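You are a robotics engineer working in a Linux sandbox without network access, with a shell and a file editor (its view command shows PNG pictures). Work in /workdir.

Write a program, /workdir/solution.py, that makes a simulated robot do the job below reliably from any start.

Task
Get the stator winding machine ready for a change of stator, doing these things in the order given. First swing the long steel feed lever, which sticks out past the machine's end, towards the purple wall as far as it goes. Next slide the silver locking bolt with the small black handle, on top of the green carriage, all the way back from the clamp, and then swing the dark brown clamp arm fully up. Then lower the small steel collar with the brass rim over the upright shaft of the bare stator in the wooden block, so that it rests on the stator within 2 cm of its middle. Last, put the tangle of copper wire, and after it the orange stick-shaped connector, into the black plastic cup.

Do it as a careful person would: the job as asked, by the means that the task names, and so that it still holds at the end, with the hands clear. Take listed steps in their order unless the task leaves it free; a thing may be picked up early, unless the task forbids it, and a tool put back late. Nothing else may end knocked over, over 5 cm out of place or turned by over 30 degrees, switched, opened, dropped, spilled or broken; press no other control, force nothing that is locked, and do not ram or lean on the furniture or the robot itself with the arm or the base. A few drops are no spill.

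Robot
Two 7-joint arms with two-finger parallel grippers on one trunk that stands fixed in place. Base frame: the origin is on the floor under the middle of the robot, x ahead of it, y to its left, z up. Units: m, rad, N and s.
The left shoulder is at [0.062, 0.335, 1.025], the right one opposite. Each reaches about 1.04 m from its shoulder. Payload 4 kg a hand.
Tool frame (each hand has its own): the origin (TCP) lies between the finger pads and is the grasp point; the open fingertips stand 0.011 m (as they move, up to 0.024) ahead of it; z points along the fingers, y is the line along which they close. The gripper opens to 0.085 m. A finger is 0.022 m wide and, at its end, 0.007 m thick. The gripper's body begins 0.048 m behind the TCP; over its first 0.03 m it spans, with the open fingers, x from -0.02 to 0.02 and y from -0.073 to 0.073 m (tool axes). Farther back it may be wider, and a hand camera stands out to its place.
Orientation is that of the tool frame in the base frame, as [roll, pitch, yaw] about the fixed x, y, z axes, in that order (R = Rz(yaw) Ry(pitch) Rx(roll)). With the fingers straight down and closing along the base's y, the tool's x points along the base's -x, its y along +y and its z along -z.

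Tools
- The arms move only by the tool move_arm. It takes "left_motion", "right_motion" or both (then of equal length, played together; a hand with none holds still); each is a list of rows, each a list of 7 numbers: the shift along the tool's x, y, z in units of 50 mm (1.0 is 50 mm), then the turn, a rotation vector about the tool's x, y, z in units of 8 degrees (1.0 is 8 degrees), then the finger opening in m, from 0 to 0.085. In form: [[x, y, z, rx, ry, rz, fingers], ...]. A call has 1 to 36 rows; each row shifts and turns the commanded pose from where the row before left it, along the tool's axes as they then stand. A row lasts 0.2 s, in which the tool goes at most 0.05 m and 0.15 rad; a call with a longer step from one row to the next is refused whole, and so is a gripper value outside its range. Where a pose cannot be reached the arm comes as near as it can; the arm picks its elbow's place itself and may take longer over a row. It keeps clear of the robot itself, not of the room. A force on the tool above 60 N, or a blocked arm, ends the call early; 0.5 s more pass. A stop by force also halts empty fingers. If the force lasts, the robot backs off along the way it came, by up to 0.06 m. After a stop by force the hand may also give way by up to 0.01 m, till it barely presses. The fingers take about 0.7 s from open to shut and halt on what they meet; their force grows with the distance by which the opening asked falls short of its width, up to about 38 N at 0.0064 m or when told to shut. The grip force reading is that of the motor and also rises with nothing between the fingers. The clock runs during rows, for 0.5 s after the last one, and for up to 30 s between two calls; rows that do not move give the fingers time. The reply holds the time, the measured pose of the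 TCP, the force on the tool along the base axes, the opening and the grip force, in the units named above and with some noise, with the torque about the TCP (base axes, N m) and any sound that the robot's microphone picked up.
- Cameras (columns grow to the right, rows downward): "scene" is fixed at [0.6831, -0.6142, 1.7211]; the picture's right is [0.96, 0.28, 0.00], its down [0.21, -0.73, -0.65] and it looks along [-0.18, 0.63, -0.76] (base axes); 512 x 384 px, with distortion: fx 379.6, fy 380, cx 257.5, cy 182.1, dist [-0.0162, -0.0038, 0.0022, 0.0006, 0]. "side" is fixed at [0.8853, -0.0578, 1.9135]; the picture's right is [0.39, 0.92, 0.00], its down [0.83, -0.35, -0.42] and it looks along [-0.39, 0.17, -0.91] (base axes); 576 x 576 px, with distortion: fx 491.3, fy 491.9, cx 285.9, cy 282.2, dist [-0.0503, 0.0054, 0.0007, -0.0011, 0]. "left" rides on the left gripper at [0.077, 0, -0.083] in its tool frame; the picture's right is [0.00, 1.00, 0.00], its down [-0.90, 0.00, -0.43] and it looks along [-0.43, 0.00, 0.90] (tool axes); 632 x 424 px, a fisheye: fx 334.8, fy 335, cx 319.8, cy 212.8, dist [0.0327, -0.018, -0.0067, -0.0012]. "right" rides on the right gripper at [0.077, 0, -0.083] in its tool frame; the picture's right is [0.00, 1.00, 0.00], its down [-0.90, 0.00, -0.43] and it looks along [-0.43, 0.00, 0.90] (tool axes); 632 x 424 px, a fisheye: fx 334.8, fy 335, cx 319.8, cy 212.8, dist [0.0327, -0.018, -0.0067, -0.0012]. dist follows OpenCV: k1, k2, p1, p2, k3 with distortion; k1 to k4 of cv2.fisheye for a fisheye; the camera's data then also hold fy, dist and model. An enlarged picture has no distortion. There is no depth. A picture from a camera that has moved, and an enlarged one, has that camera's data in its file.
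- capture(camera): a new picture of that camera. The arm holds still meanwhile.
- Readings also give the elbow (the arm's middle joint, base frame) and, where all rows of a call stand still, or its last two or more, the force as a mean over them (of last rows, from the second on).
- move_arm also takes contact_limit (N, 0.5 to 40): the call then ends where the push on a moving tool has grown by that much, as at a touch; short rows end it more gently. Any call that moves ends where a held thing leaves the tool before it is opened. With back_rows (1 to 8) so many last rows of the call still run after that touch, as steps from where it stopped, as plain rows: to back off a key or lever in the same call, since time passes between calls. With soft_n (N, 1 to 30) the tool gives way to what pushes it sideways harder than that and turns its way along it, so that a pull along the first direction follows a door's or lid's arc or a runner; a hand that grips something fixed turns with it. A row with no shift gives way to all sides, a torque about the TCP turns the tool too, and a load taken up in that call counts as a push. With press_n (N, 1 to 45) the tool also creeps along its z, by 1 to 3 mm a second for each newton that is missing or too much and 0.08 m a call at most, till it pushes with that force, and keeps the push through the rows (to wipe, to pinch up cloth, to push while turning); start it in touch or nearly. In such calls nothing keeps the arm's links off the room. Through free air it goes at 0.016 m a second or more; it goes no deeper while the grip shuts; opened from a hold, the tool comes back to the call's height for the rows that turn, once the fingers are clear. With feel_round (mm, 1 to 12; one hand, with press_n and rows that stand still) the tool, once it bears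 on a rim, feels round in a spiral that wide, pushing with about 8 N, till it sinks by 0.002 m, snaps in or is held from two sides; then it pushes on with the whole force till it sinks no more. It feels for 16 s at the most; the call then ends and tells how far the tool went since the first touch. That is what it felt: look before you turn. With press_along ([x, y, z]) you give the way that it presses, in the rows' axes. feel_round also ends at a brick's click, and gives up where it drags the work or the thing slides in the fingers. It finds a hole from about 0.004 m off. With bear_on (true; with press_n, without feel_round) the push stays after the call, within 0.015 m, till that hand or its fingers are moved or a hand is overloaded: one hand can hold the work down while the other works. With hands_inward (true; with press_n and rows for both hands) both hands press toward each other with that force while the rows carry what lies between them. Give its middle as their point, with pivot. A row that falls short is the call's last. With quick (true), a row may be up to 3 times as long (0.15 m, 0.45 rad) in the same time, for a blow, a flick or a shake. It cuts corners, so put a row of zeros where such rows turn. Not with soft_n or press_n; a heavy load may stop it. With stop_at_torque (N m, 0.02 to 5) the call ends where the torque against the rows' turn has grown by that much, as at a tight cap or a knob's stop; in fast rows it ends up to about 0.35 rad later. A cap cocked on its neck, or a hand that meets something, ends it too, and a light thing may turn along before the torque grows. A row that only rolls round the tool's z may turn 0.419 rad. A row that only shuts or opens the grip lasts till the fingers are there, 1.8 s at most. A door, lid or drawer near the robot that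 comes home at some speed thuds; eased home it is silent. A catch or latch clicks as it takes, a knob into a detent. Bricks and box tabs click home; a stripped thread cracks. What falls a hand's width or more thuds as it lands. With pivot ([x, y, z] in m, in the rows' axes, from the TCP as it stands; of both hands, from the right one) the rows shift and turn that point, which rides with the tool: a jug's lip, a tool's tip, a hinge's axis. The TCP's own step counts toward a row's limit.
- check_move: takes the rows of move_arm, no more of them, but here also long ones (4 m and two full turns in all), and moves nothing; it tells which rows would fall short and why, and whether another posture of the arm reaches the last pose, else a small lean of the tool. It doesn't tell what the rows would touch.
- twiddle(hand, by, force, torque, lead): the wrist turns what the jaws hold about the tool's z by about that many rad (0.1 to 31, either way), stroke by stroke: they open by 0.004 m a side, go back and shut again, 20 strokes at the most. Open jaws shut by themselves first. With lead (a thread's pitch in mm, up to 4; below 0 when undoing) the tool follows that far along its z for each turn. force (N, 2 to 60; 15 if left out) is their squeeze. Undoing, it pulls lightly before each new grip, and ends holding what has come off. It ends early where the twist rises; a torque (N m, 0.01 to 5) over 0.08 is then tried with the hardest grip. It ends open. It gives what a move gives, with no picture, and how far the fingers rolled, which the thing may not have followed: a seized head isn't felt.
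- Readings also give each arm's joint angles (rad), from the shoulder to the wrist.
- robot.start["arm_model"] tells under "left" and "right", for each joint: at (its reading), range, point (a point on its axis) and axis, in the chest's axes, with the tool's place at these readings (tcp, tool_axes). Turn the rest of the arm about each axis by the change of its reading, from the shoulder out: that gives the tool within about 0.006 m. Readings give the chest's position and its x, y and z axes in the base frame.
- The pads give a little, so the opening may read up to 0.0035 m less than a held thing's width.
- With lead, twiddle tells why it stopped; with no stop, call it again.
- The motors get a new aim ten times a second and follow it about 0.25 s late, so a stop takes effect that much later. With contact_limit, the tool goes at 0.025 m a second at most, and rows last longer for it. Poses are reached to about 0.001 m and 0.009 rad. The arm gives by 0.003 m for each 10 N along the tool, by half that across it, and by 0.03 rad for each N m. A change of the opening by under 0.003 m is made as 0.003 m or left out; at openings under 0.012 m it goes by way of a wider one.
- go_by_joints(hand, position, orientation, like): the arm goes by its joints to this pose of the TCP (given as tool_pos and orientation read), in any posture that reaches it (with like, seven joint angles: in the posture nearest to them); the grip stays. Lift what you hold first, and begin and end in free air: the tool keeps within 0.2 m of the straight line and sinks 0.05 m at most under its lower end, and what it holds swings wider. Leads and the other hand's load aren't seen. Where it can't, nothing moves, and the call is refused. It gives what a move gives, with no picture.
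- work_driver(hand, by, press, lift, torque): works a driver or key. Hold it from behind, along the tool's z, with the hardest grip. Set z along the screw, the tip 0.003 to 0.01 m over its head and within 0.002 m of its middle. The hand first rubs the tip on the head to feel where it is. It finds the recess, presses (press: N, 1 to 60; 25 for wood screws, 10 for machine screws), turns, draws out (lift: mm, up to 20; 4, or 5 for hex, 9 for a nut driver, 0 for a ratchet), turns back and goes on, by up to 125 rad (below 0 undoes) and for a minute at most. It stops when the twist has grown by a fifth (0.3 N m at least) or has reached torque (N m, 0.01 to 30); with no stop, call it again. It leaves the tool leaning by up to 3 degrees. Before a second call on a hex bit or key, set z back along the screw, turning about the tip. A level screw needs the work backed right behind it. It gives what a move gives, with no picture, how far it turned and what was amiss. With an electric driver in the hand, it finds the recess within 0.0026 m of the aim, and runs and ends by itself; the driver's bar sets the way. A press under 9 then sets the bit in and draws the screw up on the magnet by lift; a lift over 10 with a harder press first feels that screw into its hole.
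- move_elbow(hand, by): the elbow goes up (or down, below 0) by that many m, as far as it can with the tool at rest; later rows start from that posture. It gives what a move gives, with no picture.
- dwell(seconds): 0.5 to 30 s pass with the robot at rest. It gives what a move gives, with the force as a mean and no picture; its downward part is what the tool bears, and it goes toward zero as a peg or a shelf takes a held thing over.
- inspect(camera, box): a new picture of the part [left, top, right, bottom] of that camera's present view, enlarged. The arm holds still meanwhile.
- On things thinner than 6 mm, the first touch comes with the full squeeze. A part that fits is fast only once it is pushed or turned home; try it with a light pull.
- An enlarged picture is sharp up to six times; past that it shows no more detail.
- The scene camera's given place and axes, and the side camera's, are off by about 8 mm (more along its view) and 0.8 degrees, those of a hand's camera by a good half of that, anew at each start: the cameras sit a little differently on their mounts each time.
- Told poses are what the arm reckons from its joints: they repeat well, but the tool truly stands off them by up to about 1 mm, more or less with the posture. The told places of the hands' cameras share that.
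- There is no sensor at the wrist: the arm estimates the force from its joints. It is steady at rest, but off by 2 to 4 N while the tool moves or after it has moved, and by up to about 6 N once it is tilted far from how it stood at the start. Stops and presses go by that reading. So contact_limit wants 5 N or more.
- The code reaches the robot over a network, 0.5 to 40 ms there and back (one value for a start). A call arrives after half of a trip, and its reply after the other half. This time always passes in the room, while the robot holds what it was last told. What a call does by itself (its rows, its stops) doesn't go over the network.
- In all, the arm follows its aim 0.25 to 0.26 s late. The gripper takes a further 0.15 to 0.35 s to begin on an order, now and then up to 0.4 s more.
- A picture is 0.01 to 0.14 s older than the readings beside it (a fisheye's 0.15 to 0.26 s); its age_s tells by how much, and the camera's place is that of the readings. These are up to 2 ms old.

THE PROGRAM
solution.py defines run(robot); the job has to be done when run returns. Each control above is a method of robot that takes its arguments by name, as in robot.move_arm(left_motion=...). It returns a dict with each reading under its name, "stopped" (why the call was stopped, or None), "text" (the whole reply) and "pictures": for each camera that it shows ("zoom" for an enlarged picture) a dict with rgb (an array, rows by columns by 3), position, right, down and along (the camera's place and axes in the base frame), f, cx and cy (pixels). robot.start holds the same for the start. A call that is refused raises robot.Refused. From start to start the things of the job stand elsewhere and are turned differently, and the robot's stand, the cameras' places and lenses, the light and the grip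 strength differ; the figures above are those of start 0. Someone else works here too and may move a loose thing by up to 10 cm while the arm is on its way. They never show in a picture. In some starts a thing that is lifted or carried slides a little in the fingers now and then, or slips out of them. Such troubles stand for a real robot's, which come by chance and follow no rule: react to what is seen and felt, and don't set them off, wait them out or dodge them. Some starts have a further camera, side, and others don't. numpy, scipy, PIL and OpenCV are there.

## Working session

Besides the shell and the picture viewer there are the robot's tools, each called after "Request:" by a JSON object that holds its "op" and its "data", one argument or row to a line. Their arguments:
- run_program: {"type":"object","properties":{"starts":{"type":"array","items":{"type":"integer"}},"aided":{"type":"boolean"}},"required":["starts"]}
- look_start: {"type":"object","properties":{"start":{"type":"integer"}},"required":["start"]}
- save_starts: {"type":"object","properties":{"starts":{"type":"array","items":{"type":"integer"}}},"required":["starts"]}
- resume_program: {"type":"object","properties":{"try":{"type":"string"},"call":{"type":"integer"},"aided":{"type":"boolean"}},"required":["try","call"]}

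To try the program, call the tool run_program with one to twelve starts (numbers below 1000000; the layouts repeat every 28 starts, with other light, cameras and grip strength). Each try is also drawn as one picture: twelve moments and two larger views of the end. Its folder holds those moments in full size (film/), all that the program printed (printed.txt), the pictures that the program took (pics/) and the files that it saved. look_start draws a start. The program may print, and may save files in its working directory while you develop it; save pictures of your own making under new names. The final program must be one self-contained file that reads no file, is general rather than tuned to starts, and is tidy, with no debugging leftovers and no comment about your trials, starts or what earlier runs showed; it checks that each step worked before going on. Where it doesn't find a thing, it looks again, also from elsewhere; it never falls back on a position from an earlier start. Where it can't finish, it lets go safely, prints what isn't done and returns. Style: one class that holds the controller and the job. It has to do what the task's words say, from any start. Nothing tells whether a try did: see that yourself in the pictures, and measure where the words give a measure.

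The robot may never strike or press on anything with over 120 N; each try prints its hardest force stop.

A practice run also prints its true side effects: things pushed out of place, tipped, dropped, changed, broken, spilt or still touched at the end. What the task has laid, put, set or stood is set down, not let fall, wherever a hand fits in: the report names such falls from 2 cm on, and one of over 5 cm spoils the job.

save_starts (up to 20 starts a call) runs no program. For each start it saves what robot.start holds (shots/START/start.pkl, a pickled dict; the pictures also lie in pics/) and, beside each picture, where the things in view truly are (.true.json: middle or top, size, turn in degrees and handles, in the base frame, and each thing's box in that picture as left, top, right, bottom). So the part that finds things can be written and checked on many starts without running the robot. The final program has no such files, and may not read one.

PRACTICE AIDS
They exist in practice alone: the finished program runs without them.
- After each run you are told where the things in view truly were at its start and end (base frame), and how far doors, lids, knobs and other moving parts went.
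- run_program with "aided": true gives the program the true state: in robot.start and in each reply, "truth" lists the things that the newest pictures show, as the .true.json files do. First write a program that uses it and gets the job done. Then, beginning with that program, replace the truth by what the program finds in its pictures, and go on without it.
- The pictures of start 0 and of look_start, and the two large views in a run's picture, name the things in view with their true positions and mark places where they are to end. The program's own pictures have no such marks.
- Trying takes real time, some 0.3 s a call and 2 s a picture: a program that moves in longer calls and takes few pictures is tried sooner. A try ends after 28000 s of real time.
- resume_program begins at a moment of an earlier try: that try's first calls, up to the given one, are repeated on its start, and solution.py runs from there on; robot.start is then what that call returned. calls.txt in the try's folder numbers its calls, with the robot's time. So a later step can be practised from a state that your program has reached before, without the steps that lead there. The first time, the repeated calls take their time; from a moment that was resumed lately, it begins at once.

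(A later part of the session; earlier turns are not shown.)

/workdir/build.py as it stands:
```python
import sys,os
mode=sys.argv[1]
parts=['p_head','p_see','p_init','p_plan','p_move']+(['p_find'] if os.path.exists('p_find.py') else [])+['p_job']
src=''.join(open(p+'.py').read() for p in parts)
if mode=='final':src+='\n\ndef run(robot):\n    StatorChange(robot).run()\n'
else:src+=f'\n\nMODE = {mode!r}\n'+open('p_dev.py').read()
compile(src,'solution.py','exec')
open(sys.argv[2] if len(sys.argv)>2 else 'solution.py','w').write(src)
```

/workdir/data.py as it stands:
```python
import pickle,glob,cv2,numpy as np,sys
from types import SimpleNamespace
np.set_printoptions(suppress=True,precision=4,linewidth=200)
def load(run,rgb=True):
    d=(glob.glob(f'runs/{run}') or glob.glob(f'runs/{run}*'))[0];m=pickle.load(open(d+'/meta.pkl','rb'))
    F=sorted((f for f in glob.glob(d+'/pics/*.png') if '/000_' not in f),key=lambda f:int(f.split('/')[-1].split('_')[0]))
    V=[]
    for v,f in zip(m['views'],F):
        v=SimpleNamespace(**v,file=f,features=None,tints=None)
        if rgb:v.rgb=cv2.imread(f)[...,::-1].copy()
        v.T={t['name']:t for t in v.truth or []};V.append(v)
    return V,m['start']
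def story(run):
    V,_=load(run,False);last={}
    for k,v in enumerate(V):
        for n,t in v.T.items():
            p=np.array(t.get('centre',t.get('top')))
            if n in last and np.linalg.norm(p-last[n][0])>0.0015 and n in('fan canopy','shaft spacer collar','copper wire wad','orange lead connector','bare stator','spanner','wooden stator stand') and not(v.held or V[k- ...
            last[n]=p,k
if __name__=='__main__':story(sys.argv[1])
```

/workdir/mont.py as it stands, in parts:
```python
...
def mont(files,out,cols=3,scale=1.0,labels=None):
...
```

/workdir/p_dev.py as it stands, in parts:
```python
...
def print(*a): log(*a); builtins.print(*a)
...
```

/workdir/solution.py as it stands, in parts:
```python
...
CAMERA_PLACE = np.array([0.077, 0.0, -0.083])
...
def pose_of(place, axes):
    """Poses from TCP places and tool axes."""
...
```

```bash
cd /workdir; ls runs/048_start93 runs/048_start93/film; ls runs/048_start93/pics | wc -l; head -c 1500 runs/048_start93/calls.txt; echo; cat runs/048_start93/printed.txt; cat res.py rs.sh
```

```text
runs/048_start93:
calls.txt
film
film.png
pics
printed.txt
solution.py

runs/048_start93/film:
00_0s.png
01_64s.png
02_124s.png
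03_209s.png
04_327s.png
05_470s.png
06_766s.png
07_1062s.png
08_1307s.png
09_1622s.png
10_1912s.png
11_2386s.png
578
1 11.0 s go_by_joints
2 19.0 s go_by_joints
3 21.9 s move_arm
4 22.9 s dwell
5 22.9 s capture
6 25.9 s move_arm
7 26.9 s dwell
8 26.9 s capture
9 29.4 s move_arm
10 30.4 s dwell
11 30.4 s capture
12 33.2 s move_arm
13 34.2 s dwell
14 34.2 s capture
15 39.2 s move_arm
16 40.2 s dwell
17 40.2 s capture
18 48.2 s move_arm
19 51.4 s move_arm
20 52.4 s dwell
21 52.4 s capture
22 57.0 s move_arm
23 58.0 s dwell
24 58.0 s capture
25 60.6 s move_arm
26 61.6 s dwell
27 61.6 s capture
28 64.0 s move_arm
29 65.0 s dwell
30 65.0 s capture
31 67.7 s move_arm
32 68.7 s dwell
33 68.7 s capture
34 79.2 s move_arm
35 80.9 s move_arm
36 84.3 s move_arm
37 85.8 s move_arm
38 87.1 s move_arm
39 98.6 s move_arm
40 99.9 s move_arm
41 100.8 s move_arm
42 103.6 s move_arm
43 104.6 s dwell
44 104.6 s capture
45 108.9 s move_arm
46 109.9 s dwell
47 109.9 s capture
48 115.5 s move_arm
49 118.3 s move_arm
50 119.3 s dwell
51 119.3 s capture
52 123.8 s move_arm
53 124.8 s dwell
54 124.8 s capture
55 129.3 s move_arm
56 131.3 s move_arm
57 134.1 s move_arm
58 135.8 s move_arm
59 137.1 s move_arm
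60 140.3 s move_arm
61 142.7 s move_arm
62 143.7 s move_arm
63 146.0 s move_arm
64 147.0 s dwell
65 147.0 s capture
66 151.1 s move_arm
67 152.1 s dwell
68 152.1 s capture
69 156.5 s move_arm
70 159.7 s go_by_joints
71 162.4 s move_arm
72 164.3 s move_arm
73 167.2 s move_arm
74 168.9 s move_arm
75 170.4 s move_arm
76 175.6 s move_arm
77 177.8 s move_arm
78 178.8 s move_arm
79 180.5 s move_arm
80 188.1 s go_by_join
Stopped: the connector doesn't get into the cup. Not done: put the connector in the cup.
# res.py try[,try..] 'python statements using job'  -> solution.py that resumes with the machine state of that try
import sys,os,pickle,re,base64,numpy as np
os.system('python3 build.py dev')
D={}
for r in sys.argv[1].split(','):
    m=pickle.load(open(f'runs/{r}/meta.pkl','rb'));L=open(f'runs/{r}/log.txt').read()
    th={}
    for n in('stator','cup'):
        x=re.search(rf'\* find {n} True <\w?\[([^\]]*)\] h(-?\d+)',L);th[n]=([float(a) for a in x[1].split()],np.radians(float(x[2])))
    D[r]=dict(machine={k:np.asarray(x).tolist() for k,x in m['machine'].items()},mount={h:x.tolist() for h,x in m['mount'].items()},things={n:(p,float(h)) for n,(p,h) in th.items()},start={k:m['start'][k] for k in('arm_model','chest position')},
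      poses=re.findall(r'\] t\d+ ([lr]) n\d+ (\[[^\]]*\])',L)[100:])
open('solution.py','a').write(f'''

RESUME = {D!r}
def run(robot):
    S = robot.start
    R = min(RESUME.values(), key=lambda d: sum(min(np.abs(np.array(eval(p)) - S[hand + '_tool_pos']).sum() for h, p in d['poses'] if h == hand[0]) for hand in HANDS))
    spy = Spy(robot); spy.start = dict(S, **R['start'])
    job = Dev(spy)
    job.machine = SimpleNamespace(**{{k: np.array(x) for k, x in R['machine'].items()}})
    job.mount = {{h: np.array(x) for h, x in R['mount'].items()}}
    job.things = {{n: SimpleNamespace(kind=n, place=np.array(p), heading=h) for n, (p, h) in R['things'].items()}}
    job.grip = {{h: S[h + '_opening'] for h in HANDS}}
    t = time.process_time(); builtins.print('origin', job.machine.origin)
    try:
        {sys.argv[2]}
    except Exception:
        print(traceback.format_exc())
    for hand in HANDS: job.rest(hand)
    log('cpu', time.process_time() - t)
    job.dump()
''')
#!/bin/bash
python3 res.py $1 "job.lost_at['connector'] = job.to_base([-0.08, 0.06, 0.0065]); job.put_in_cup('connector')"; sed -i "s/for _ in range(14):/for _ in range(${2:-7}):/" solution.py
```

View /workdir/runs/048_start93/film.png

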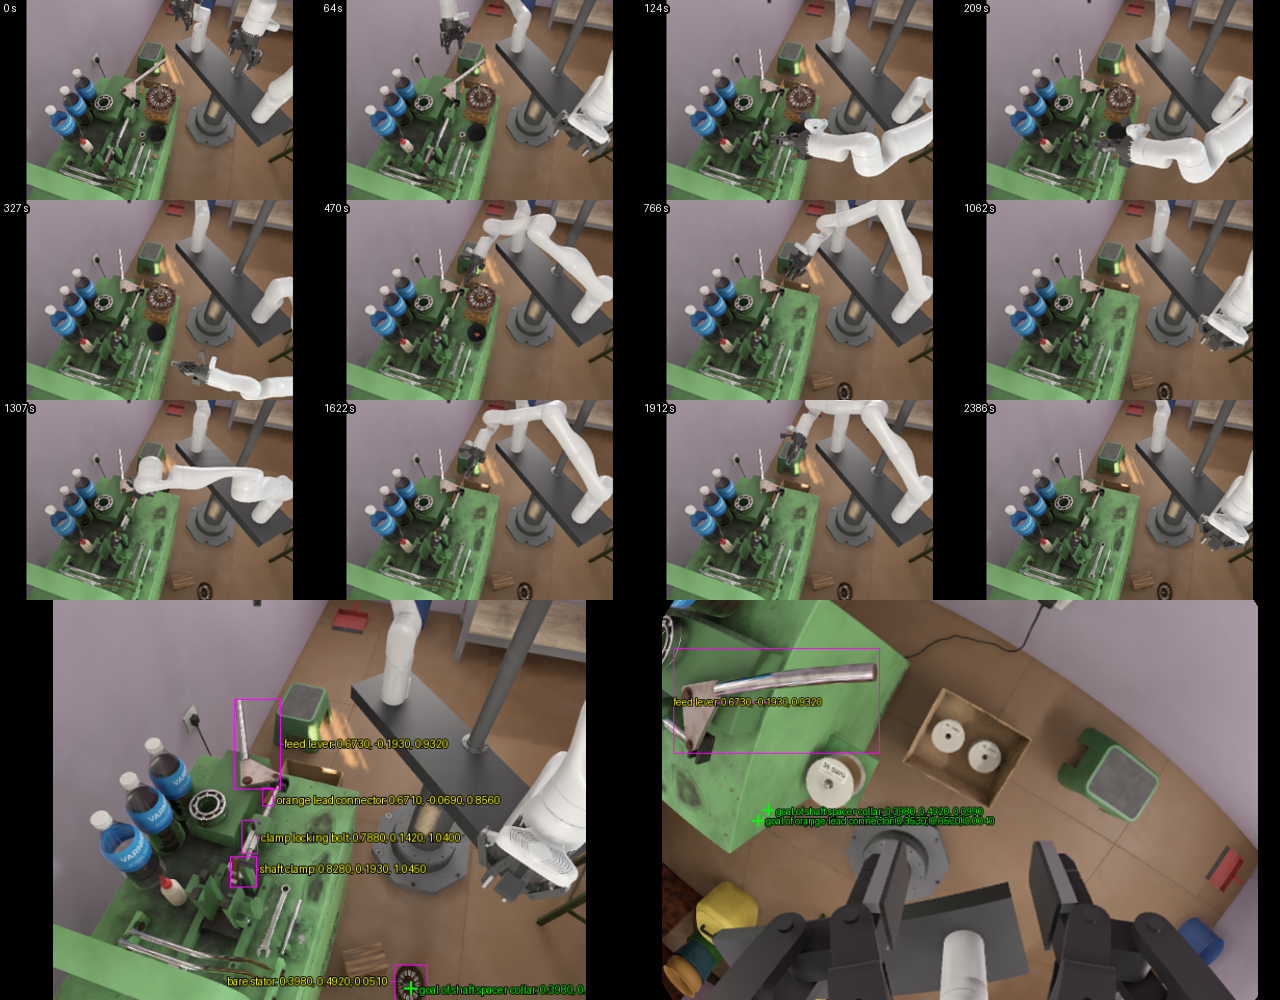

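```bash
cd /workdir && ls runs/048_start93/pics | head -8; cat runs/048_start93/pics/$(ls runs/048_start93/pics | grep json | sed -n 40p); awk '$2>400 && $2<800' runs/048_start93/calls.txt | grep -v dwell | awk '{printf "%s:%s:%s ", $1,$2,substr($4,1,3)}'; cat mont.py
```

```text
000_left.json
000_left.png
000_right.json
000_right.png
000_scene.json
000_scene.png
000_side.json
000_side.png
{"position": [0.7607, 0.2236, 0.9981], "right": [-0.8114, -0.5845, -0.0007], "down": [-0.5284, 0.733, 0.4283], "along": [-0.2498, 0.3478, -0.9037], "f": 334.8, "cx": 319.8, "cy": 212.8, "fy": 335.0, "dist": [0.0327, -0.018, -0.0067, -0.0012], "model": "fisheye", "age_s": 0.161}204:402.3:mov 206:403.3:cap 207:413.9:mov 208:417.6:mov 210:418.6:cap 211:422.3:mov 213:423.3:cap 214:426.6:mov 216:427.6:cap 217:430.0:mov 219:431.0:cap 220:442.9:mov 221:448.0:mov 223:449.0:cap 224:452.7:mov 226:453.7:cap 227:456.7:mov 229:457.7:cap 230:461.5:mov 232:462.5:cap 233:469.5:mov 235:470.5:cap 236:473.6:mov 238:474.6:cap 239:478.2:mov 241:479.2:cap 242:518.8:go_ 243:524.2:mov 245:525.2:cap 246:529.4:mov 248:530.4:cap 249:533.3:mov 251:534.3:cap 252:537.8:mov 254:538.9:cap 255:548.8:mov 256:552.9:mov 258:553.9:cap 259:558.7:mov 261:559.7:cap 262:562.2:mov 264:563.2:cap 265:568.5:mov 267:569.5:cap 268:581.3:mov 269:598.0:go_ 270:602.1:mov 272:603.1:cap 273:604.4:mov 275:605.5:cap 276:607.2:mov 278:608.2:cap 279:611.3:mov 281:612.3:cap 282:614.0:mov 284:615.0:cap 285:617.4:mov 287:618.4:cap 288:620.5:mov 290:621.5:cap 291:654.0:mov 293:655.0:cap 294:659.2:mov 296:660.2:cap 297:663.1:mov 299:664.1:cap 300:667.6:mov 302:668.6:cap 303:678.7:mov 304:682.8:mov 306:683.9:cap 307:688.0:mov 309:689.0:cap 310:691.1:mov 312:692.1:cap 313:696.7:mov 315:697.7:cap 316:708.8:mov 317:712.4:mov 319:713.4:cap 320:715.3:mov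 322:716.3:cap 323:718.6:mov 325:719.6:cap 326:723.4:mov 328:724.4:cap 329:726.0:mov 331:727.0:cap 332:729.3:mov 334:730.3:cap 335:732.6:mov 337:733.6:cap 338:766.1:mov 340:767.1:cap 341:771.3:mov 343:772.3:cap 344:775.2:mov 346:776.2:cap 347:779.7:mov 349:780.8:cap 350:790.8:mov 351:795.0:mov 353:796.0:cap import sys,cv2,numpy as np
def mont(files,out,cols=3,scale=1.0,labels=None):
    ims=[cv2.imread(f) if isinstance(f,str) else f for f in files]
    ims=[cv2.resize(i,None,fx=scale,fy=scale,interpolation=cv2.INTER_AREA if scale<1 else cv2.INTER_CUBIC) for i in ims]
    h=max(i.shape[0] for i in ims);w=max(i.shape[1] for i in ims)
    rows=(len(ims)+cols-1)//cols
    M=np.zeros((rows*h,cols*w,3),np.uint8)
    for k,i in enumerate(ims):
        y,x=k//cols*h,k%cols*w
        M[y:y+i.shape[0],x:x+i.shape[1]]=i
        l=labels[k] if labels else (files[k][-32:] if isinstance(files[k],str) else str(k))
        cv2.putText(M,str(l),(x+3,y+14),0,0.45,(0,255,255),1)
    cv2.imwrite(out,M)
if __name__=='__main__':
    mont(sys.argv[4:],sys.argv[1],int(sys.argv[2]),float(sys.argv[3]))
```

```bash
cd /workdir && cat > pm.py <<'E'
# pm.py run first_call last_call [cols scale stride] : montage of captures between calls
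import sys,glob,json,os
from mont import mont
r=sys.argv[1];a,b=int(sys.argv[2]),int(sys.argv[3])
cols=int(sys.argv[4]) if len(sys.argv)>4 else 5; sc=float(sys.argv[5]) if len(sys.argv)>5 else 0.4; st=int(sys.argv[6]) if len(sys.argv)>6 else 1
caps=[l.split() for l in open(f'runs/{r}/calls.txt') if 'capture' in l]
fs=sorted(f for f in glob.glob(f'runs/{r}/pics/*.png') if not os.path.basename(f).startswith('000'))
assert len(fs)==len(caps),(len(fs),len(caps))
sel=[(f,c) for f,c in zip(fs,caps) if a<=int(c[0])<=b][::st]
for f,c in sel:
    j=json.load(open(f[:-4]+'.json'));print(c[0],c[1],os.path.basename(f),j['position'],j['along'])
mont([f for f,c in sel],'v/m.png',cols,sc,[c[0]+' '+os.path.basename(f) for f,c in sel])
E
python3 pm.py 048_start93 200 300
```

```text
200 393.9 185_left.png [0.666, 0.2862, 1.0512] [0.0722, -0.0228, -0.9971]
203 398.5 189_left.png [0.5595, 0.3812, 0.924] [0.7926, -0.4336, -0.4288]
206 403.3 193_left.png [0.7567, 0.2252, 1.0541] [-0.2339, 0.223, -0.9464]
210 418.6 197_left.png [0.7587, 0.2248, 0.9989] [-0.2381, 0.2161, -0.9469]
213 423.3 206_left.png [0.7304, 0.1832, 1.0453] [-0.3223, 0.0434, -0.9457]
216 427.6 214_left.png [0.6431, 0.214, 1.0625] [-0.0021, 0.0089, -1.0]
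219 431.0 217_left.png [0.642, 0.2385, 1.0996] [0.0769, -0.3405, -0.9371]
223 449.0 221_left.png [0.6074, -0.0936, 1.0758] [0.1548, 0.1327, -0.979]
226 453.7 226_left.png [0.6101, -0.0936, 1.0218] [0.1547, 0.1329, -0.9789]
229 457.7 230_left.png [0.5525, -0.0838, 1.1057] [0.0804, -0.0135, -0.9967]
232 462.5 233_left.png [0.6657, -0.0872, 1.1066] [-0.3426, 0.0732, -0.9366]
235 470.5 236_left.png [0.4028, -0.0791, 1.1043] [0.595, 0.11, -0.7962]
238 474.6 239_left.png [0.559, -0.102, 1.1067] [0.3182, 0.1593, -0.9345]
241 479.2 244_right.png [0.6413, -0.1135, 1.1799] [-0.2227, 0.1559, -0.9624]
245 525.2 247_right.png [0.5569, -0.1153, 1.1044] [0.0777, 0.0332, -0.9964]
248 530.4 250_right.png [0.5294, -0.3014, 0.9723] [0.2907, 0.7616, -0.5793]
251 534.3 253_right.png [0.4781, -0.1847, 1.0504] [0.5671, 0.2149, -0.7951]
254 538.9 258_left.png [0.5159, -0.0727, 1.0913] [0.3144, -0.2202, -0.9234]
258 553.9 261_left.png [0.5536, -0.0852, 1.1046] [0.0758, -0.0095, -0.9971]
261 559.7 264_left.png [0.4506, -0.1251, 1.0512] [0.5549, 0.2596, -0.7903]
264 563.2 267_left.png [0.5599, -0.1011, 1.1065] [0.3062, 0.1576, -0.9388]
267 569.5 271_left.png [0.5678, -0.1709, 1.006] [0.3212, 0.524, -0.7889]
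272 603.1 274_left.png [0.5356, -0.139, 1.0656] [0.3711, 0.1815, -0.9107]
275 605.5 277_left.png [0.4671, -0.0095, 0.9989] [0.6737, -0.382, -0.6327]
278 608.2 282_left.png [0.5396, -0.0931, 1.0699] [0.408, 0.0879, -0.9087]
281 612.3 285_left.png [0.4665, -0.0681, 1.1035] [0.5835, 0.16, -0.7962]
284 615.0 288_left.png [0.6879, -0.0867, 1.1114] [-0.1207, 0.2368, -0.9641]
287 618.4 291_left.png [0.6132, 0.0427, 1.1567] [0.317, -0.2272, -0.9207]
290 621.5 296_right.png [0.4653, -0.0562, 1.102] [0.5973, 0.1186, -0.7933]
293 655.0 299_right.png [0.6027, 0.038, 1.1566] [0.0817, -0.3836, -0.9199]
296 660.2 302_right.png [0.6281, -0.0995, 1.1043] [0.0557, 0.0492, -0.9972]
299 664.1 305_right.png [0.4978, -0.2174, 0.9476] [0.7644, 0.4823, -0.4277]
```

View /workdir/v/m.png

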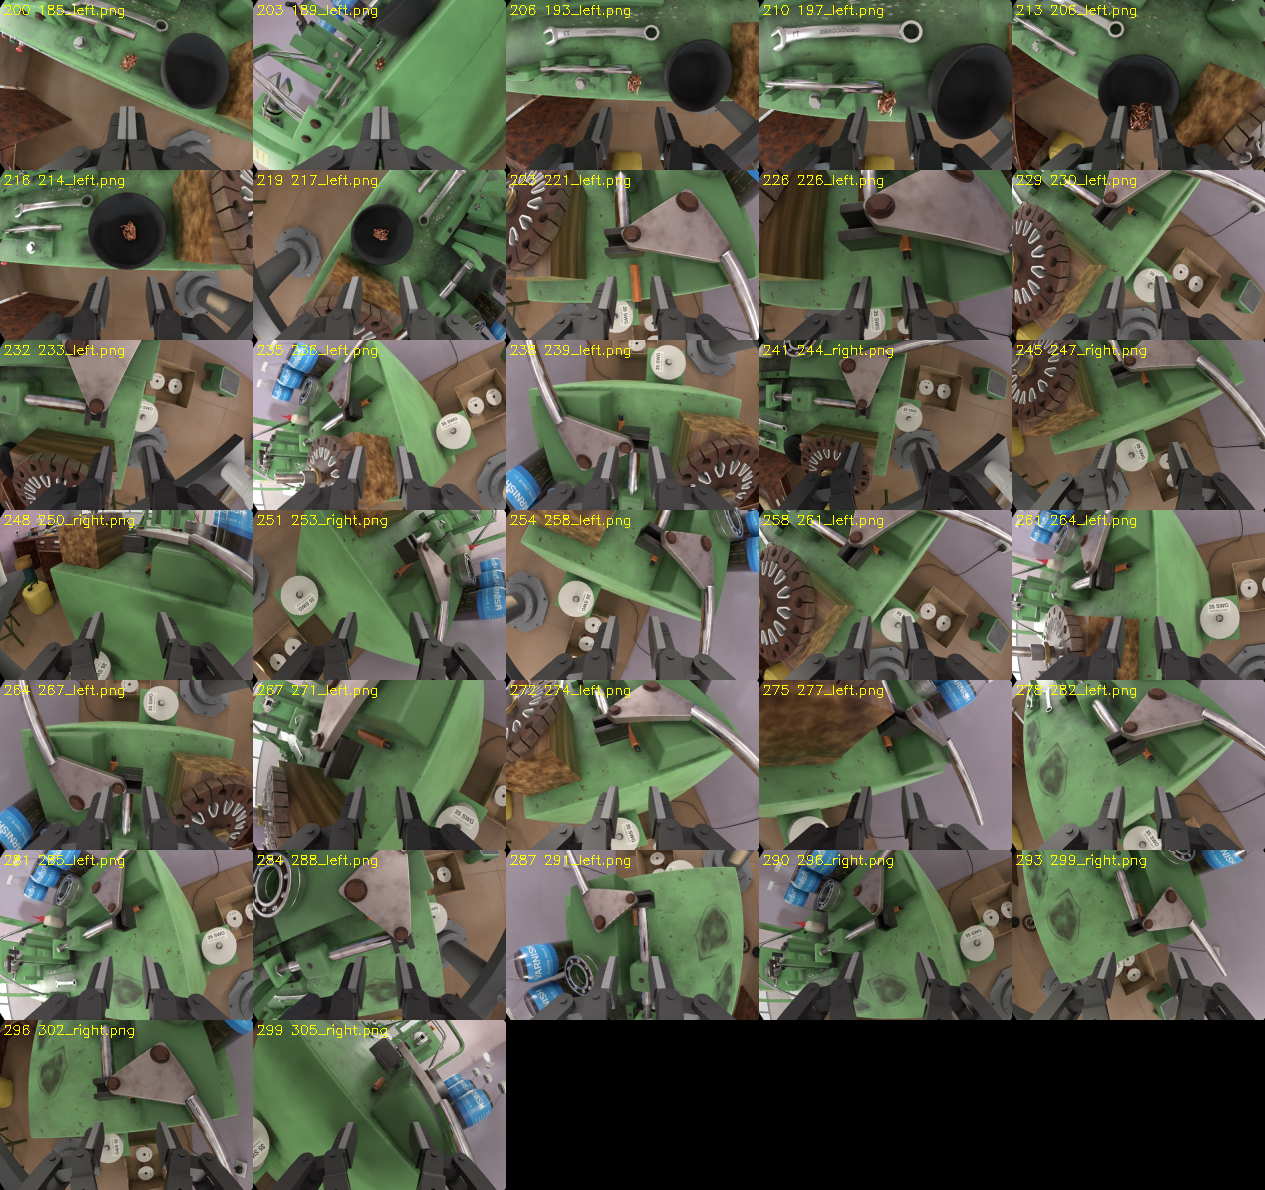

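```bash
cd /workdir && cat job.py; ls runs/048_start93/pics/*.png | sed 's/.*\///' | sort -n | tail -3; python3 - <<'E'
import json,numpy as np
np.set_printoptions(suppress=True,precision=3,linewidth=200)
from solution import *
for n in ['261_left','264_left','267_left','271_left','274_left','277_left','282_left','285_left']:
    j=json.load(open(f'runs/048_start93/pics/{n}.json'))
    C=np.array([j['right'],j['down'],j['along']]).T
    L=np.array([[0,1,0],[-0.903,0,-0.43],[-0.43,0,0.903]]).T
    A=Rotation.from_matrix(C@L.T).as_matrix()
    p=pose_of(np.array(j['position'])-A@CAMERA_PLACE,A)
    print(n,p,A[:,2])
E
```

```text
import os
exec(''.join(open(p+'.py').read() for p in ['p_head','p_see','p_init','p_plan','p_move','p_find']))
from data import *
from mont import mont
import env
from env import RUNS,origin,AX,crop,orth,cload
def log(*a):pass
def blank():
    J=StatorChange.__new__(StatorChange);J.machine=SimpleNamespace(lever=LEVER_IN,bolt=0.0,clamp=CLAMP_DOWN);J.things={};J.held=None;J.shunned=[];J.first_seen={};J.lost_at={};return J
def draw(v,shape,place,axes,X=None,size=0.1,n=240):
    X=place if X is None else X
    im=crop(v,X,size,n);d=unit(X-v.place);a=unit(np.cross(v.axes[:,1],d));b=np.cross(d,a)
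    for _,_,s in placed(shape,place,axes):
        P=s[:,:3]+s[:,6:]*unit(np.cross(s[:,:3]-v.place,s[:,3:6]));r=P-v.place;r=r*(np.linalg.norm(X-v.place)/(r@d))[:,None]
        for p in np.stack([r@a,r@b],1)/size*(n-1)+(n-1)/2:cv2.circle(im,tuple(np.round(p*16).astype(int).tolist()),12,(0,255,255),-1,cv2.LINE_AA,4)
    return im
import re,functools
NEW=sorted(d[5:] for d in glob.glob('runs/0*') if d[5:8]>='025' and os.path.exists(d+'/meta.pkl'))
KEY={'stator':'wooden stator stand','cup':'fan canopy','collar':'shaft spacer collar','wire':'copper wire wad','connector':'orange lead connector'}
@functools.lru_cache(2)
def mload(r):
    V,S=load(r+'/');m=pickle.load(open(f'runs/{r}/meta.pkl','rb'));J=blank();J.machine=SimpleNamespace(**m['machine']);J.state=S;J.mount=m['mount']
    J.arms={h:J.read_arm(h) for h in HANDS}
    for v in V:seat_view(v,m['mount'][v.hand])
    return V,J
def layout(s):
    S=pickle.load(open(f'shots/{s}/start.pkl','rb'));import json
    T={}
    for f in glob.glob(f'shots/{s}/pics/*.true.json'):
        d=json.load(open(f));d=d['things'] if isinstance(d,dict) else d
        for t in d:T[t['name']]=t
    J=blank();J.state=S;J.arms={h:J.read_arm(h) for h in HANDS};J.aim={h:J.measured(h) for h in HANDS};J.grip=dict.fromkeys(HANDS,0.05)
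    J.machine=SimpleNamespace(origin=np.array(T['feed lever']['pivot'][:2]+[0.85]),axes=AX,lever=LEVER_OUT,bolt=BOLT_TRAVEL,clamp=CLAMP_UP)
    for n,k in KEY.items():
        t=T.get(k) or T['canopy black'];p=np.array(t.get('centre') or t['top']);p[2]=0.85+KINDS[n].middle
        J.things[n]=SimpleNamespace(kind=n,place=p,heading=np.radians(t['yaw']+(90 if n=='connector' else 0)))
    return J
def nearest(J,pose,opening,spare=(),n=4):
    balls=hand_balls(opening);P=pose[:3]+balls[:,:3]@axes_of(pose).T;g=J.free_space(P,spare,0.007*(balls[:,3]<0.005))-balls[:,3]
    for k in np.argsort(g)[:n]:print('  gap %.1f'%(g[k]*1e3),'ball',np.round(balls[k]*1e3),'at',np.round(J.to_machine(P[k])*1e3))
1023_left.png
1026_left.png
1029_left.png
261_left [ 0.528 -0.082  0.994  0.516 -0.07  -0.138] [ 0.493 -0.067 -0.867]
264_left [ 0.49  -0.071  0.96   0.87  -0.112 -0.999] [ 0.763 -0.099 -0.639]
267_left [ 0.614 -0.059  1.016  0.015 -0.171 -2.318] [ 0.015 -0.17  -0.985]
271_left [ 0.571 -0.104  0.915  0.788  0.384 -0.423] [ 0.691  0.337 -0.64 ]
274_left [ 0.548 -0.133  0.953  0.783  0.38   0.448] [ 0.688  0.334 -0.645]
277_left [ 0.517 -0.072  0.919  1.13  -0.087  0.795] [ 0.903 -0.07  -0.423]
282_left [ 0.554 -0.09   0.958  0.855  0.184  0.211] [ 0.75   0.161 -0.641]
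285_left [ 0.514 -0.021  1.012  0.823 -0.263 -1.183] [ 0.724 -0.231 -0.65 ]
```

```bash
cd /workdir && python3 mont.py v/m.png 2 1 runs/048_start93/pics/{271,274,277,282}_left.png
```

```text
(no output)
```

View /workdir/v/m.png

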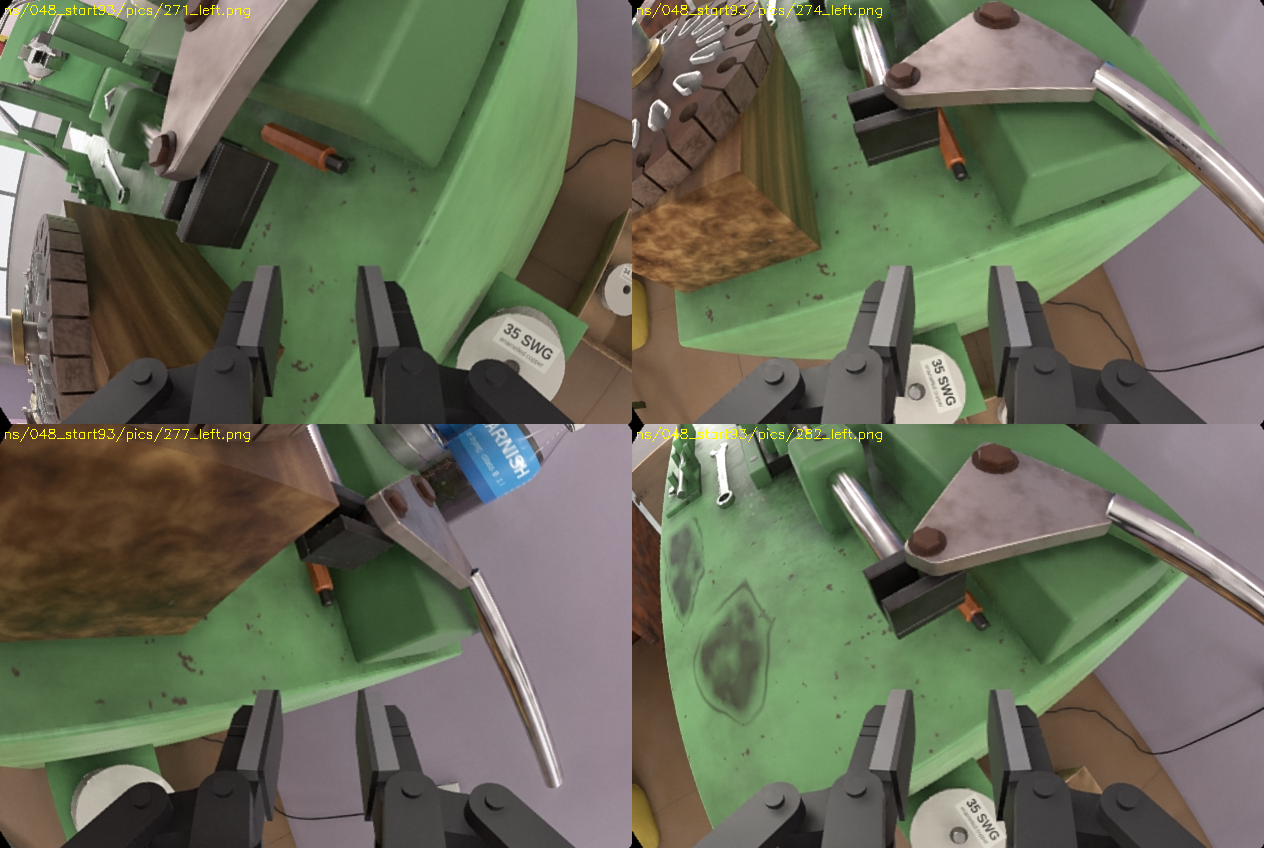

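```bash
cd /workdir && sed -i "s/startswith('000'))/startswith('000'))\nfs.sort(key=lambda f:int(os.path.basename(f).split('_')[0]))/" pm.py && python3 pm.py 048_start93 236 300 | cut -c1-30; sed -n 255,285p runs/048_start93/calls.txt | tr '\n' ';'
```

```text
238 474.6 274_left.png [0.5356
241 479.2 277_left.png [0.4671
245 525.2 282_left.png [0.5396
248 530.4 285_left.png [0.4665
251 534.3 288_left.png [0.6879
254 538.9 291_left.png [0.6132
258 553.9 296_right.png [0.465
261 559.7 299_right.png [0.602
264 563.2 302_right.png [0.628
267 569.5 305_right.png [0.497
272 603.1 311_left.png [0.6883
275 605.5 314_left.png [0.7211
278 608.2 317_left.png [0.7494
281 612.3 321_left.png [0.5607
284 615.0 324_left.png [0.561,
287 618.4 327_left.png [0.5513
290 621.5 330_left.png [0.6923
293 655.0 334_left.png [0.5384
296 660.2 337_left.png [0.464,
299 664.1 340_left.png [0.6866
255 548.8 s move_arm;256 552.9 s move_arm;257 553.9 s dwell;258 553.9 s capture;259 558.7 s move_arm;260 559.7 s dwell;261 559.7 s capture;262 562.2 s move_arm;263 563.2 s dwell;264 563.2 s capture;265 568.5 s move_arm;266 569.5 s dwell;267 569.5 s capture;268 581.3 s move_arm;269 598.0 s go_by_joints;270 602.1 s move_arm;271 603.1 s dwell;272 603.1 s capture;273 604.4 s move_arm;274 605.4 s dwell;275 605.5 s capture;276 607.2 s move_arm;277 608.2 s dwell;278 608.2 s capture;279 611.3 s move_arm;280 612.3 s dwell;281 612.3 s capture;282 614.0 s move_arm;283 615.0 s dwell;284 615.0 s capture;285 617.4 s move_arm;
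```

```bash
cd /workdir && awk '$1>85 && $1<200' runs/048_start96/calls.txt | awk '{printf "%s:%d:%s ", $1,$2,substr($4,1,1)}'; echo; python3 pm.py 048_start96 85 190 5 0.4
```

```text
86:204:c 87:216:m 88:220:m 89:221:d 90:221:c 91:223:m 92:225:m 93:226:d 94:226:c 95:228:m 96:230:m 97:232:m 98:233:d 99:235:m 100:237:m 101:238:d 102:238:c 103:242:m 104:243:d 105:243:c 106:248:m 107:249:d 108:249:c 109:254:m 110:255:d 111:255:c 112:260:m 113:261:d 114:261:c 115:265:m 116:266:d 117:266:c 118:269:m 119:270:d 120:270:c 121:285:m 122:287:m 123:288:d 124:288:c 125:290:m 126:293:m 127:294:d 128:294:c 129:296:m 130:297:m 131:298:m 132:300:m 133:301:m 134:304:m 135:306:m 136:307:d 137:307:c 138:310:m 139:311:d 140:311:c 141:314:m 142:315:d 143:315:c 144:318:m 145:319:d 146:320:c 147:323:m 148:324:d 149:324:c 150:329:m 151:330:d 152:330:c 153:333:m 154:334:d 155:335:c 156:351:m 157:356:m 158:357:d 159:357:c 160:359:m 161:362:m 162:363:d 163:363:c 164:365:m 165:366:m 166:367:m 167:368:m 168:369:m 169:372:m 170:374:m 171:375:d 172:375:c 173:379:m 174:380:d 175:380:c 176:383:m 177:384:d 178:384:c 179:388:m 180:390:d 181:390:c 182:393:m 183:394:d 184:394:c 185:399:m 186:400:d 187:400:c 188:402:m 189:403:d 190:403:c 191:411:m 192:412:m 193:413:d 194:413:c 195:414:m 196:417:m 197:418:d 198:418:c 199:420:m 
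86 204.2 109_left.png [0.629, 0.3047, 1.2136] [0.6006, -0.2906, -0.7448]
90 221.9 114_left.png [0.6713, 0.1585, 1.0851] [0.0284, -0.0102, -0.9995]
94 226.9 118_left.png [0.6792, 0.1573, 1.0309] [0.0297, -0.0098, -0.9995]
102 238.0 127_left.png [0.667, 0.1589, 1.111] [-0.23, 0.1371, -0.9635]
105 243.0 131_left.png [0.5211, 0.2803, 1.0516] [0.535, -0.2869, -0.7947]
108 249.5 134_left.png [0.5741, 0.3203, 1.0501] [0.1175, -0.597, -0.7936]
111 255.3 138_left.png [0.5204, 0.1801, 1.1568] [0.3446, -0.1784, -0.9216]
114 261.3 141_left.png [0.6793, 0.027, 1.0971] [-0.1542, 0.358, -0.9209]
117 266.4 144_left.png [0.6479, 0.1596, 1.0617] [0.0505, -0.0625, -0.9968]
120 270.4 148_left.png [0.5645, 0.2392, 1.0556] [0.5192, -0.3154, -0.7943]
124 288.5 153_left.png [0.6619, 0.1843, 1.0806] [0.1344, -0.45, -0.8828]
128 294.8 157_left.png [0.6735, 0.147, 1.0416] [0.1343, -0.4497, -0.883]
137 307.5 167_left.png [0.5349, 0.2501, 1.0505] [0.5199, -0.3148, -0.7941]
140 311.8 170_left.png [0.6127, 0.181, 1.105] [0.0494, -0.0622, -0.9969]
143 315.6 173_left.png [0.5892, 0.2868, 1.0506] [0.0871, -0.6047, -0.7916]
146 320.0 177_left.png [0.6719, 0.1526, 1.1101] [-0.2042, -0.1722, -0.9637]
149 324.6 180_left.png [0.6418, 0.19, 1.1102] [-0.0524, -0.3516, -0.9347]
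152 330.4 183_left.png [0.6179, 0.1712, 1.0613] [0.0472, -0.0533, -0.9975]
155 335.0 186_left.png [0.594, 0.1912, 1.0512] [0.3672, -0.1451, -0.9188]
159 357.8 191_left.png [0.6581, 0.1052, 1.0965] [-0.0084, 0.0113, -0.9999]
163 363.3 195_left.png [0.6607, 0.0987, 1.0404] [-0.0042, 0.0179, -0.9998]
172 375.9 205_left.png [0.5216, 0.2634, 1.052] [0.5252, -0.3009, -0.796]
175 380.7 208_left.png [0.6502, 0.3576, 1.0047] [-0.169, -0.7578, -0.6301]
178 384.4 211_left.png [0.6759, 0.2414, 1.0922] [-0.2808, -0.273, -0.9201]
181 390.0 214_left.png [0.6174, 0.1993, 1.1064] [0.0473, -0.35, -0.9356]
184 394.8 218_left.png [0.6562, 0.1686, 1.116] [-0.1478, -0.2247, -0.9631]
187 400.4 221_left.png [0.6104, 0.1813, 1.0624] [0.05, -0.0525, -0.9974]
190 403.6 224_left.png [0.6187, 0.1095, 1.062] [0.0829, 0.3333, -0.9392]
```

View /workdir/v/m.png

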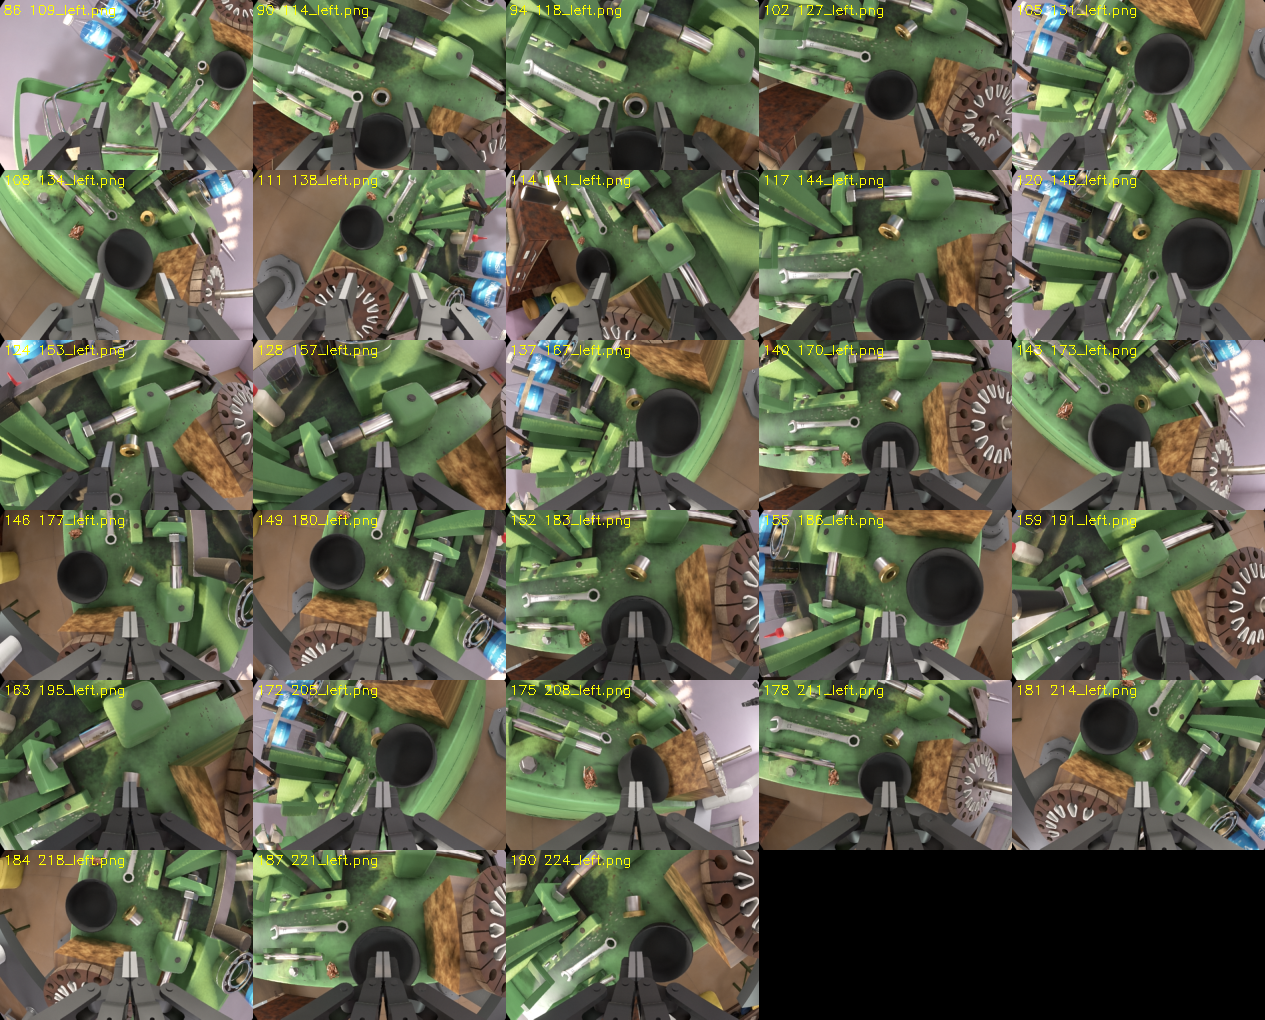

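```bash
cd /workdir && awk '$1>85 && $1<200' runs/048_start97/calls.txt | awk '{printf "%s:%d:%s ", $1,$2,substr($4,1,1)}'; echo; python3 pm.py 048_start97 85 170 5 0.4
```

```text
86:204:c 87:215:m 88:218:m 89:219:d 90:219:c 91:221:m 92:223:m 93:224:d 94:224:c 95:226:m 96:228:m 97:230:m 98:231:d 99:233:m 100:236:m 101:237:d 102:237:c 103:241:m 104:242:d 105:242:c 106:245:m 107:246:d 108:246:c 109:250:m 110:251:d 111:251:c 112:256:m 113:257:d 114:257:c 115:261:m 116:262:d 117:262:c 118:266:m 119:267:d 120:267:c 121:298:m 122:299:d 123:299:c 124:304:m 125:305:d 126:305:c 127:308:m 128:309:d 129:309:c 130:311:m 131:312:d 132:312:c 133:314:m 134:315:d 135:315:c 136:319:m 137:320:d 138:320:c 139:324:m 140:325:d 141:325:c 142:357:m 143:358:d 144:358:c 145:363:m 146:364:d 147:364:c 148:367:m 149:368:d 150:368:c 151:371:m 152:372:d 153:372:c 154:373:m 155:374:d 156:374:c 157:378:m 158:379:d 159:379:c 160:383:m 161:384:d 162:384:c 163:415:m 164:416:d 165:416:c 166:421:m 167:422:d 168:422:c 169:425:m 170:426:d 171:426:c 172:429:m 173:430:d 174:430:c 175:431:m 176:432:d 177:432:c 178:436:m 179:437:d 180:437:c 181:441:m 182:442:d 183:442:c 184:473:m 185:474:d 186:474:c 187:479:m 188:480:d 189:480:c 190:483:m 191:484:d 192:484:c 193:485:m 194:486:d 195:486:c 196:488:m 197:489:d 198:489:c 199:492:m 
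86 204.7 109_left.png [0.6691, 0.2736, 1.2143] [0.586, -0.3129, -0.7474]
90 219.4 114_left.png [0.6717, 0.0897, 1.07] [0.014, -0.0569, -0.9983]
94 224.8 118_left.png [0.6783, 0.0593, 1.0234] [0.0056, -0.0607, -0.9982]
102 237.7 127_left.png [0.5353, 0.2732, 1.0053] [0.5954, -0.4964, -0.6317]
105 242.4 131_left.png [0.6852, 0.3209, 1.0045] [-0.1954, -0.747, -0.6355]
108 246.0 134_left.png [0.6195, 0.15, 1.1042] [0.0623, -0.0444, -0.997]
111 251.2 137_left.png [0.6589, 0.1834, 1.1751] [-0.0534, -0.3414, -0.9384]
114 257.6 141_left.png [0.7138, -0.0415, 1.0981] [-0.0314, 0.3881, -0.9211]
117 262.1 144_left.png [0.6937, 0.206, 1.056] [0.0513, -0.6081, -0.7922]
120 267.8 147_left.png [0.6373, 0.1734, 1.0556] [0.4991, -0.3505, -0.7926]
123 299.9 151_left.png [0.6147, 0.1991, 1.104] [0.4945, -0.35, -0.7955]
126 305.6 154_left.png [0.6542, 0.2863, 1.0439] [0.16, -0.7607, -0.6291]
129 309.7 157_left.png [0.696, 0.0651, 1.1048] [0.0729, -0.0274, -0.997]
132 312.6 160_left.png [0.72, -0.0488, 1.0926] [-0.0316, 0.3859, -0.9219]
135 315.7 164_left.png [0.7178, -0.0499, 1.0963] [-0.0287, 0.3968, -0.9175]
138 320.2 167_left.png [0.7001, 0.1981, 1.0527] [0.048, -0.6147, -0.7873]
141 325.4 170_left.png [0.6146, 0.1347, 1.0539] [0.5737, -0.2089, -0.792]
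144 358.5 174_left.png [0.6131, 0.1988, 1.1041] [0.4975, -0.3496, -0.7939]
147 364.2 177_left.png [0.6536, 0.2865, 1.0436] [0.1588, -0.7591, -0.6313]
150 368.3 180_left.png [0.696, 0.0661, 1.104] [0.07, -0.0287, -0.9972]
153 372.2 183_left.png [0.719, -0.0496, 1.0935] [-0.0299, 0.3931, -0.9191]
156 374.4 186_left.png [0.7189, -0.0497, 1.0954] [-0.0297, 0.393, -0.9191]
159 379.0 190_left.png [0.7007, 0.2002, 1.0521] [0.0476, -0.6158, -0.7865]
162 384.5 193_left.png [0.6157, 0.1331, 1.0535] [0.5701, -0.2065, -0.7952]
165 416.9 197_left.png [0.6141, 0.2009, 1.1038] [0.4991, -0.3522, -0.7918]
168 422.6 200_left.png [0.6535, 0.286, 1.0444] [0.1584, -0.7582, -0.6325]
```

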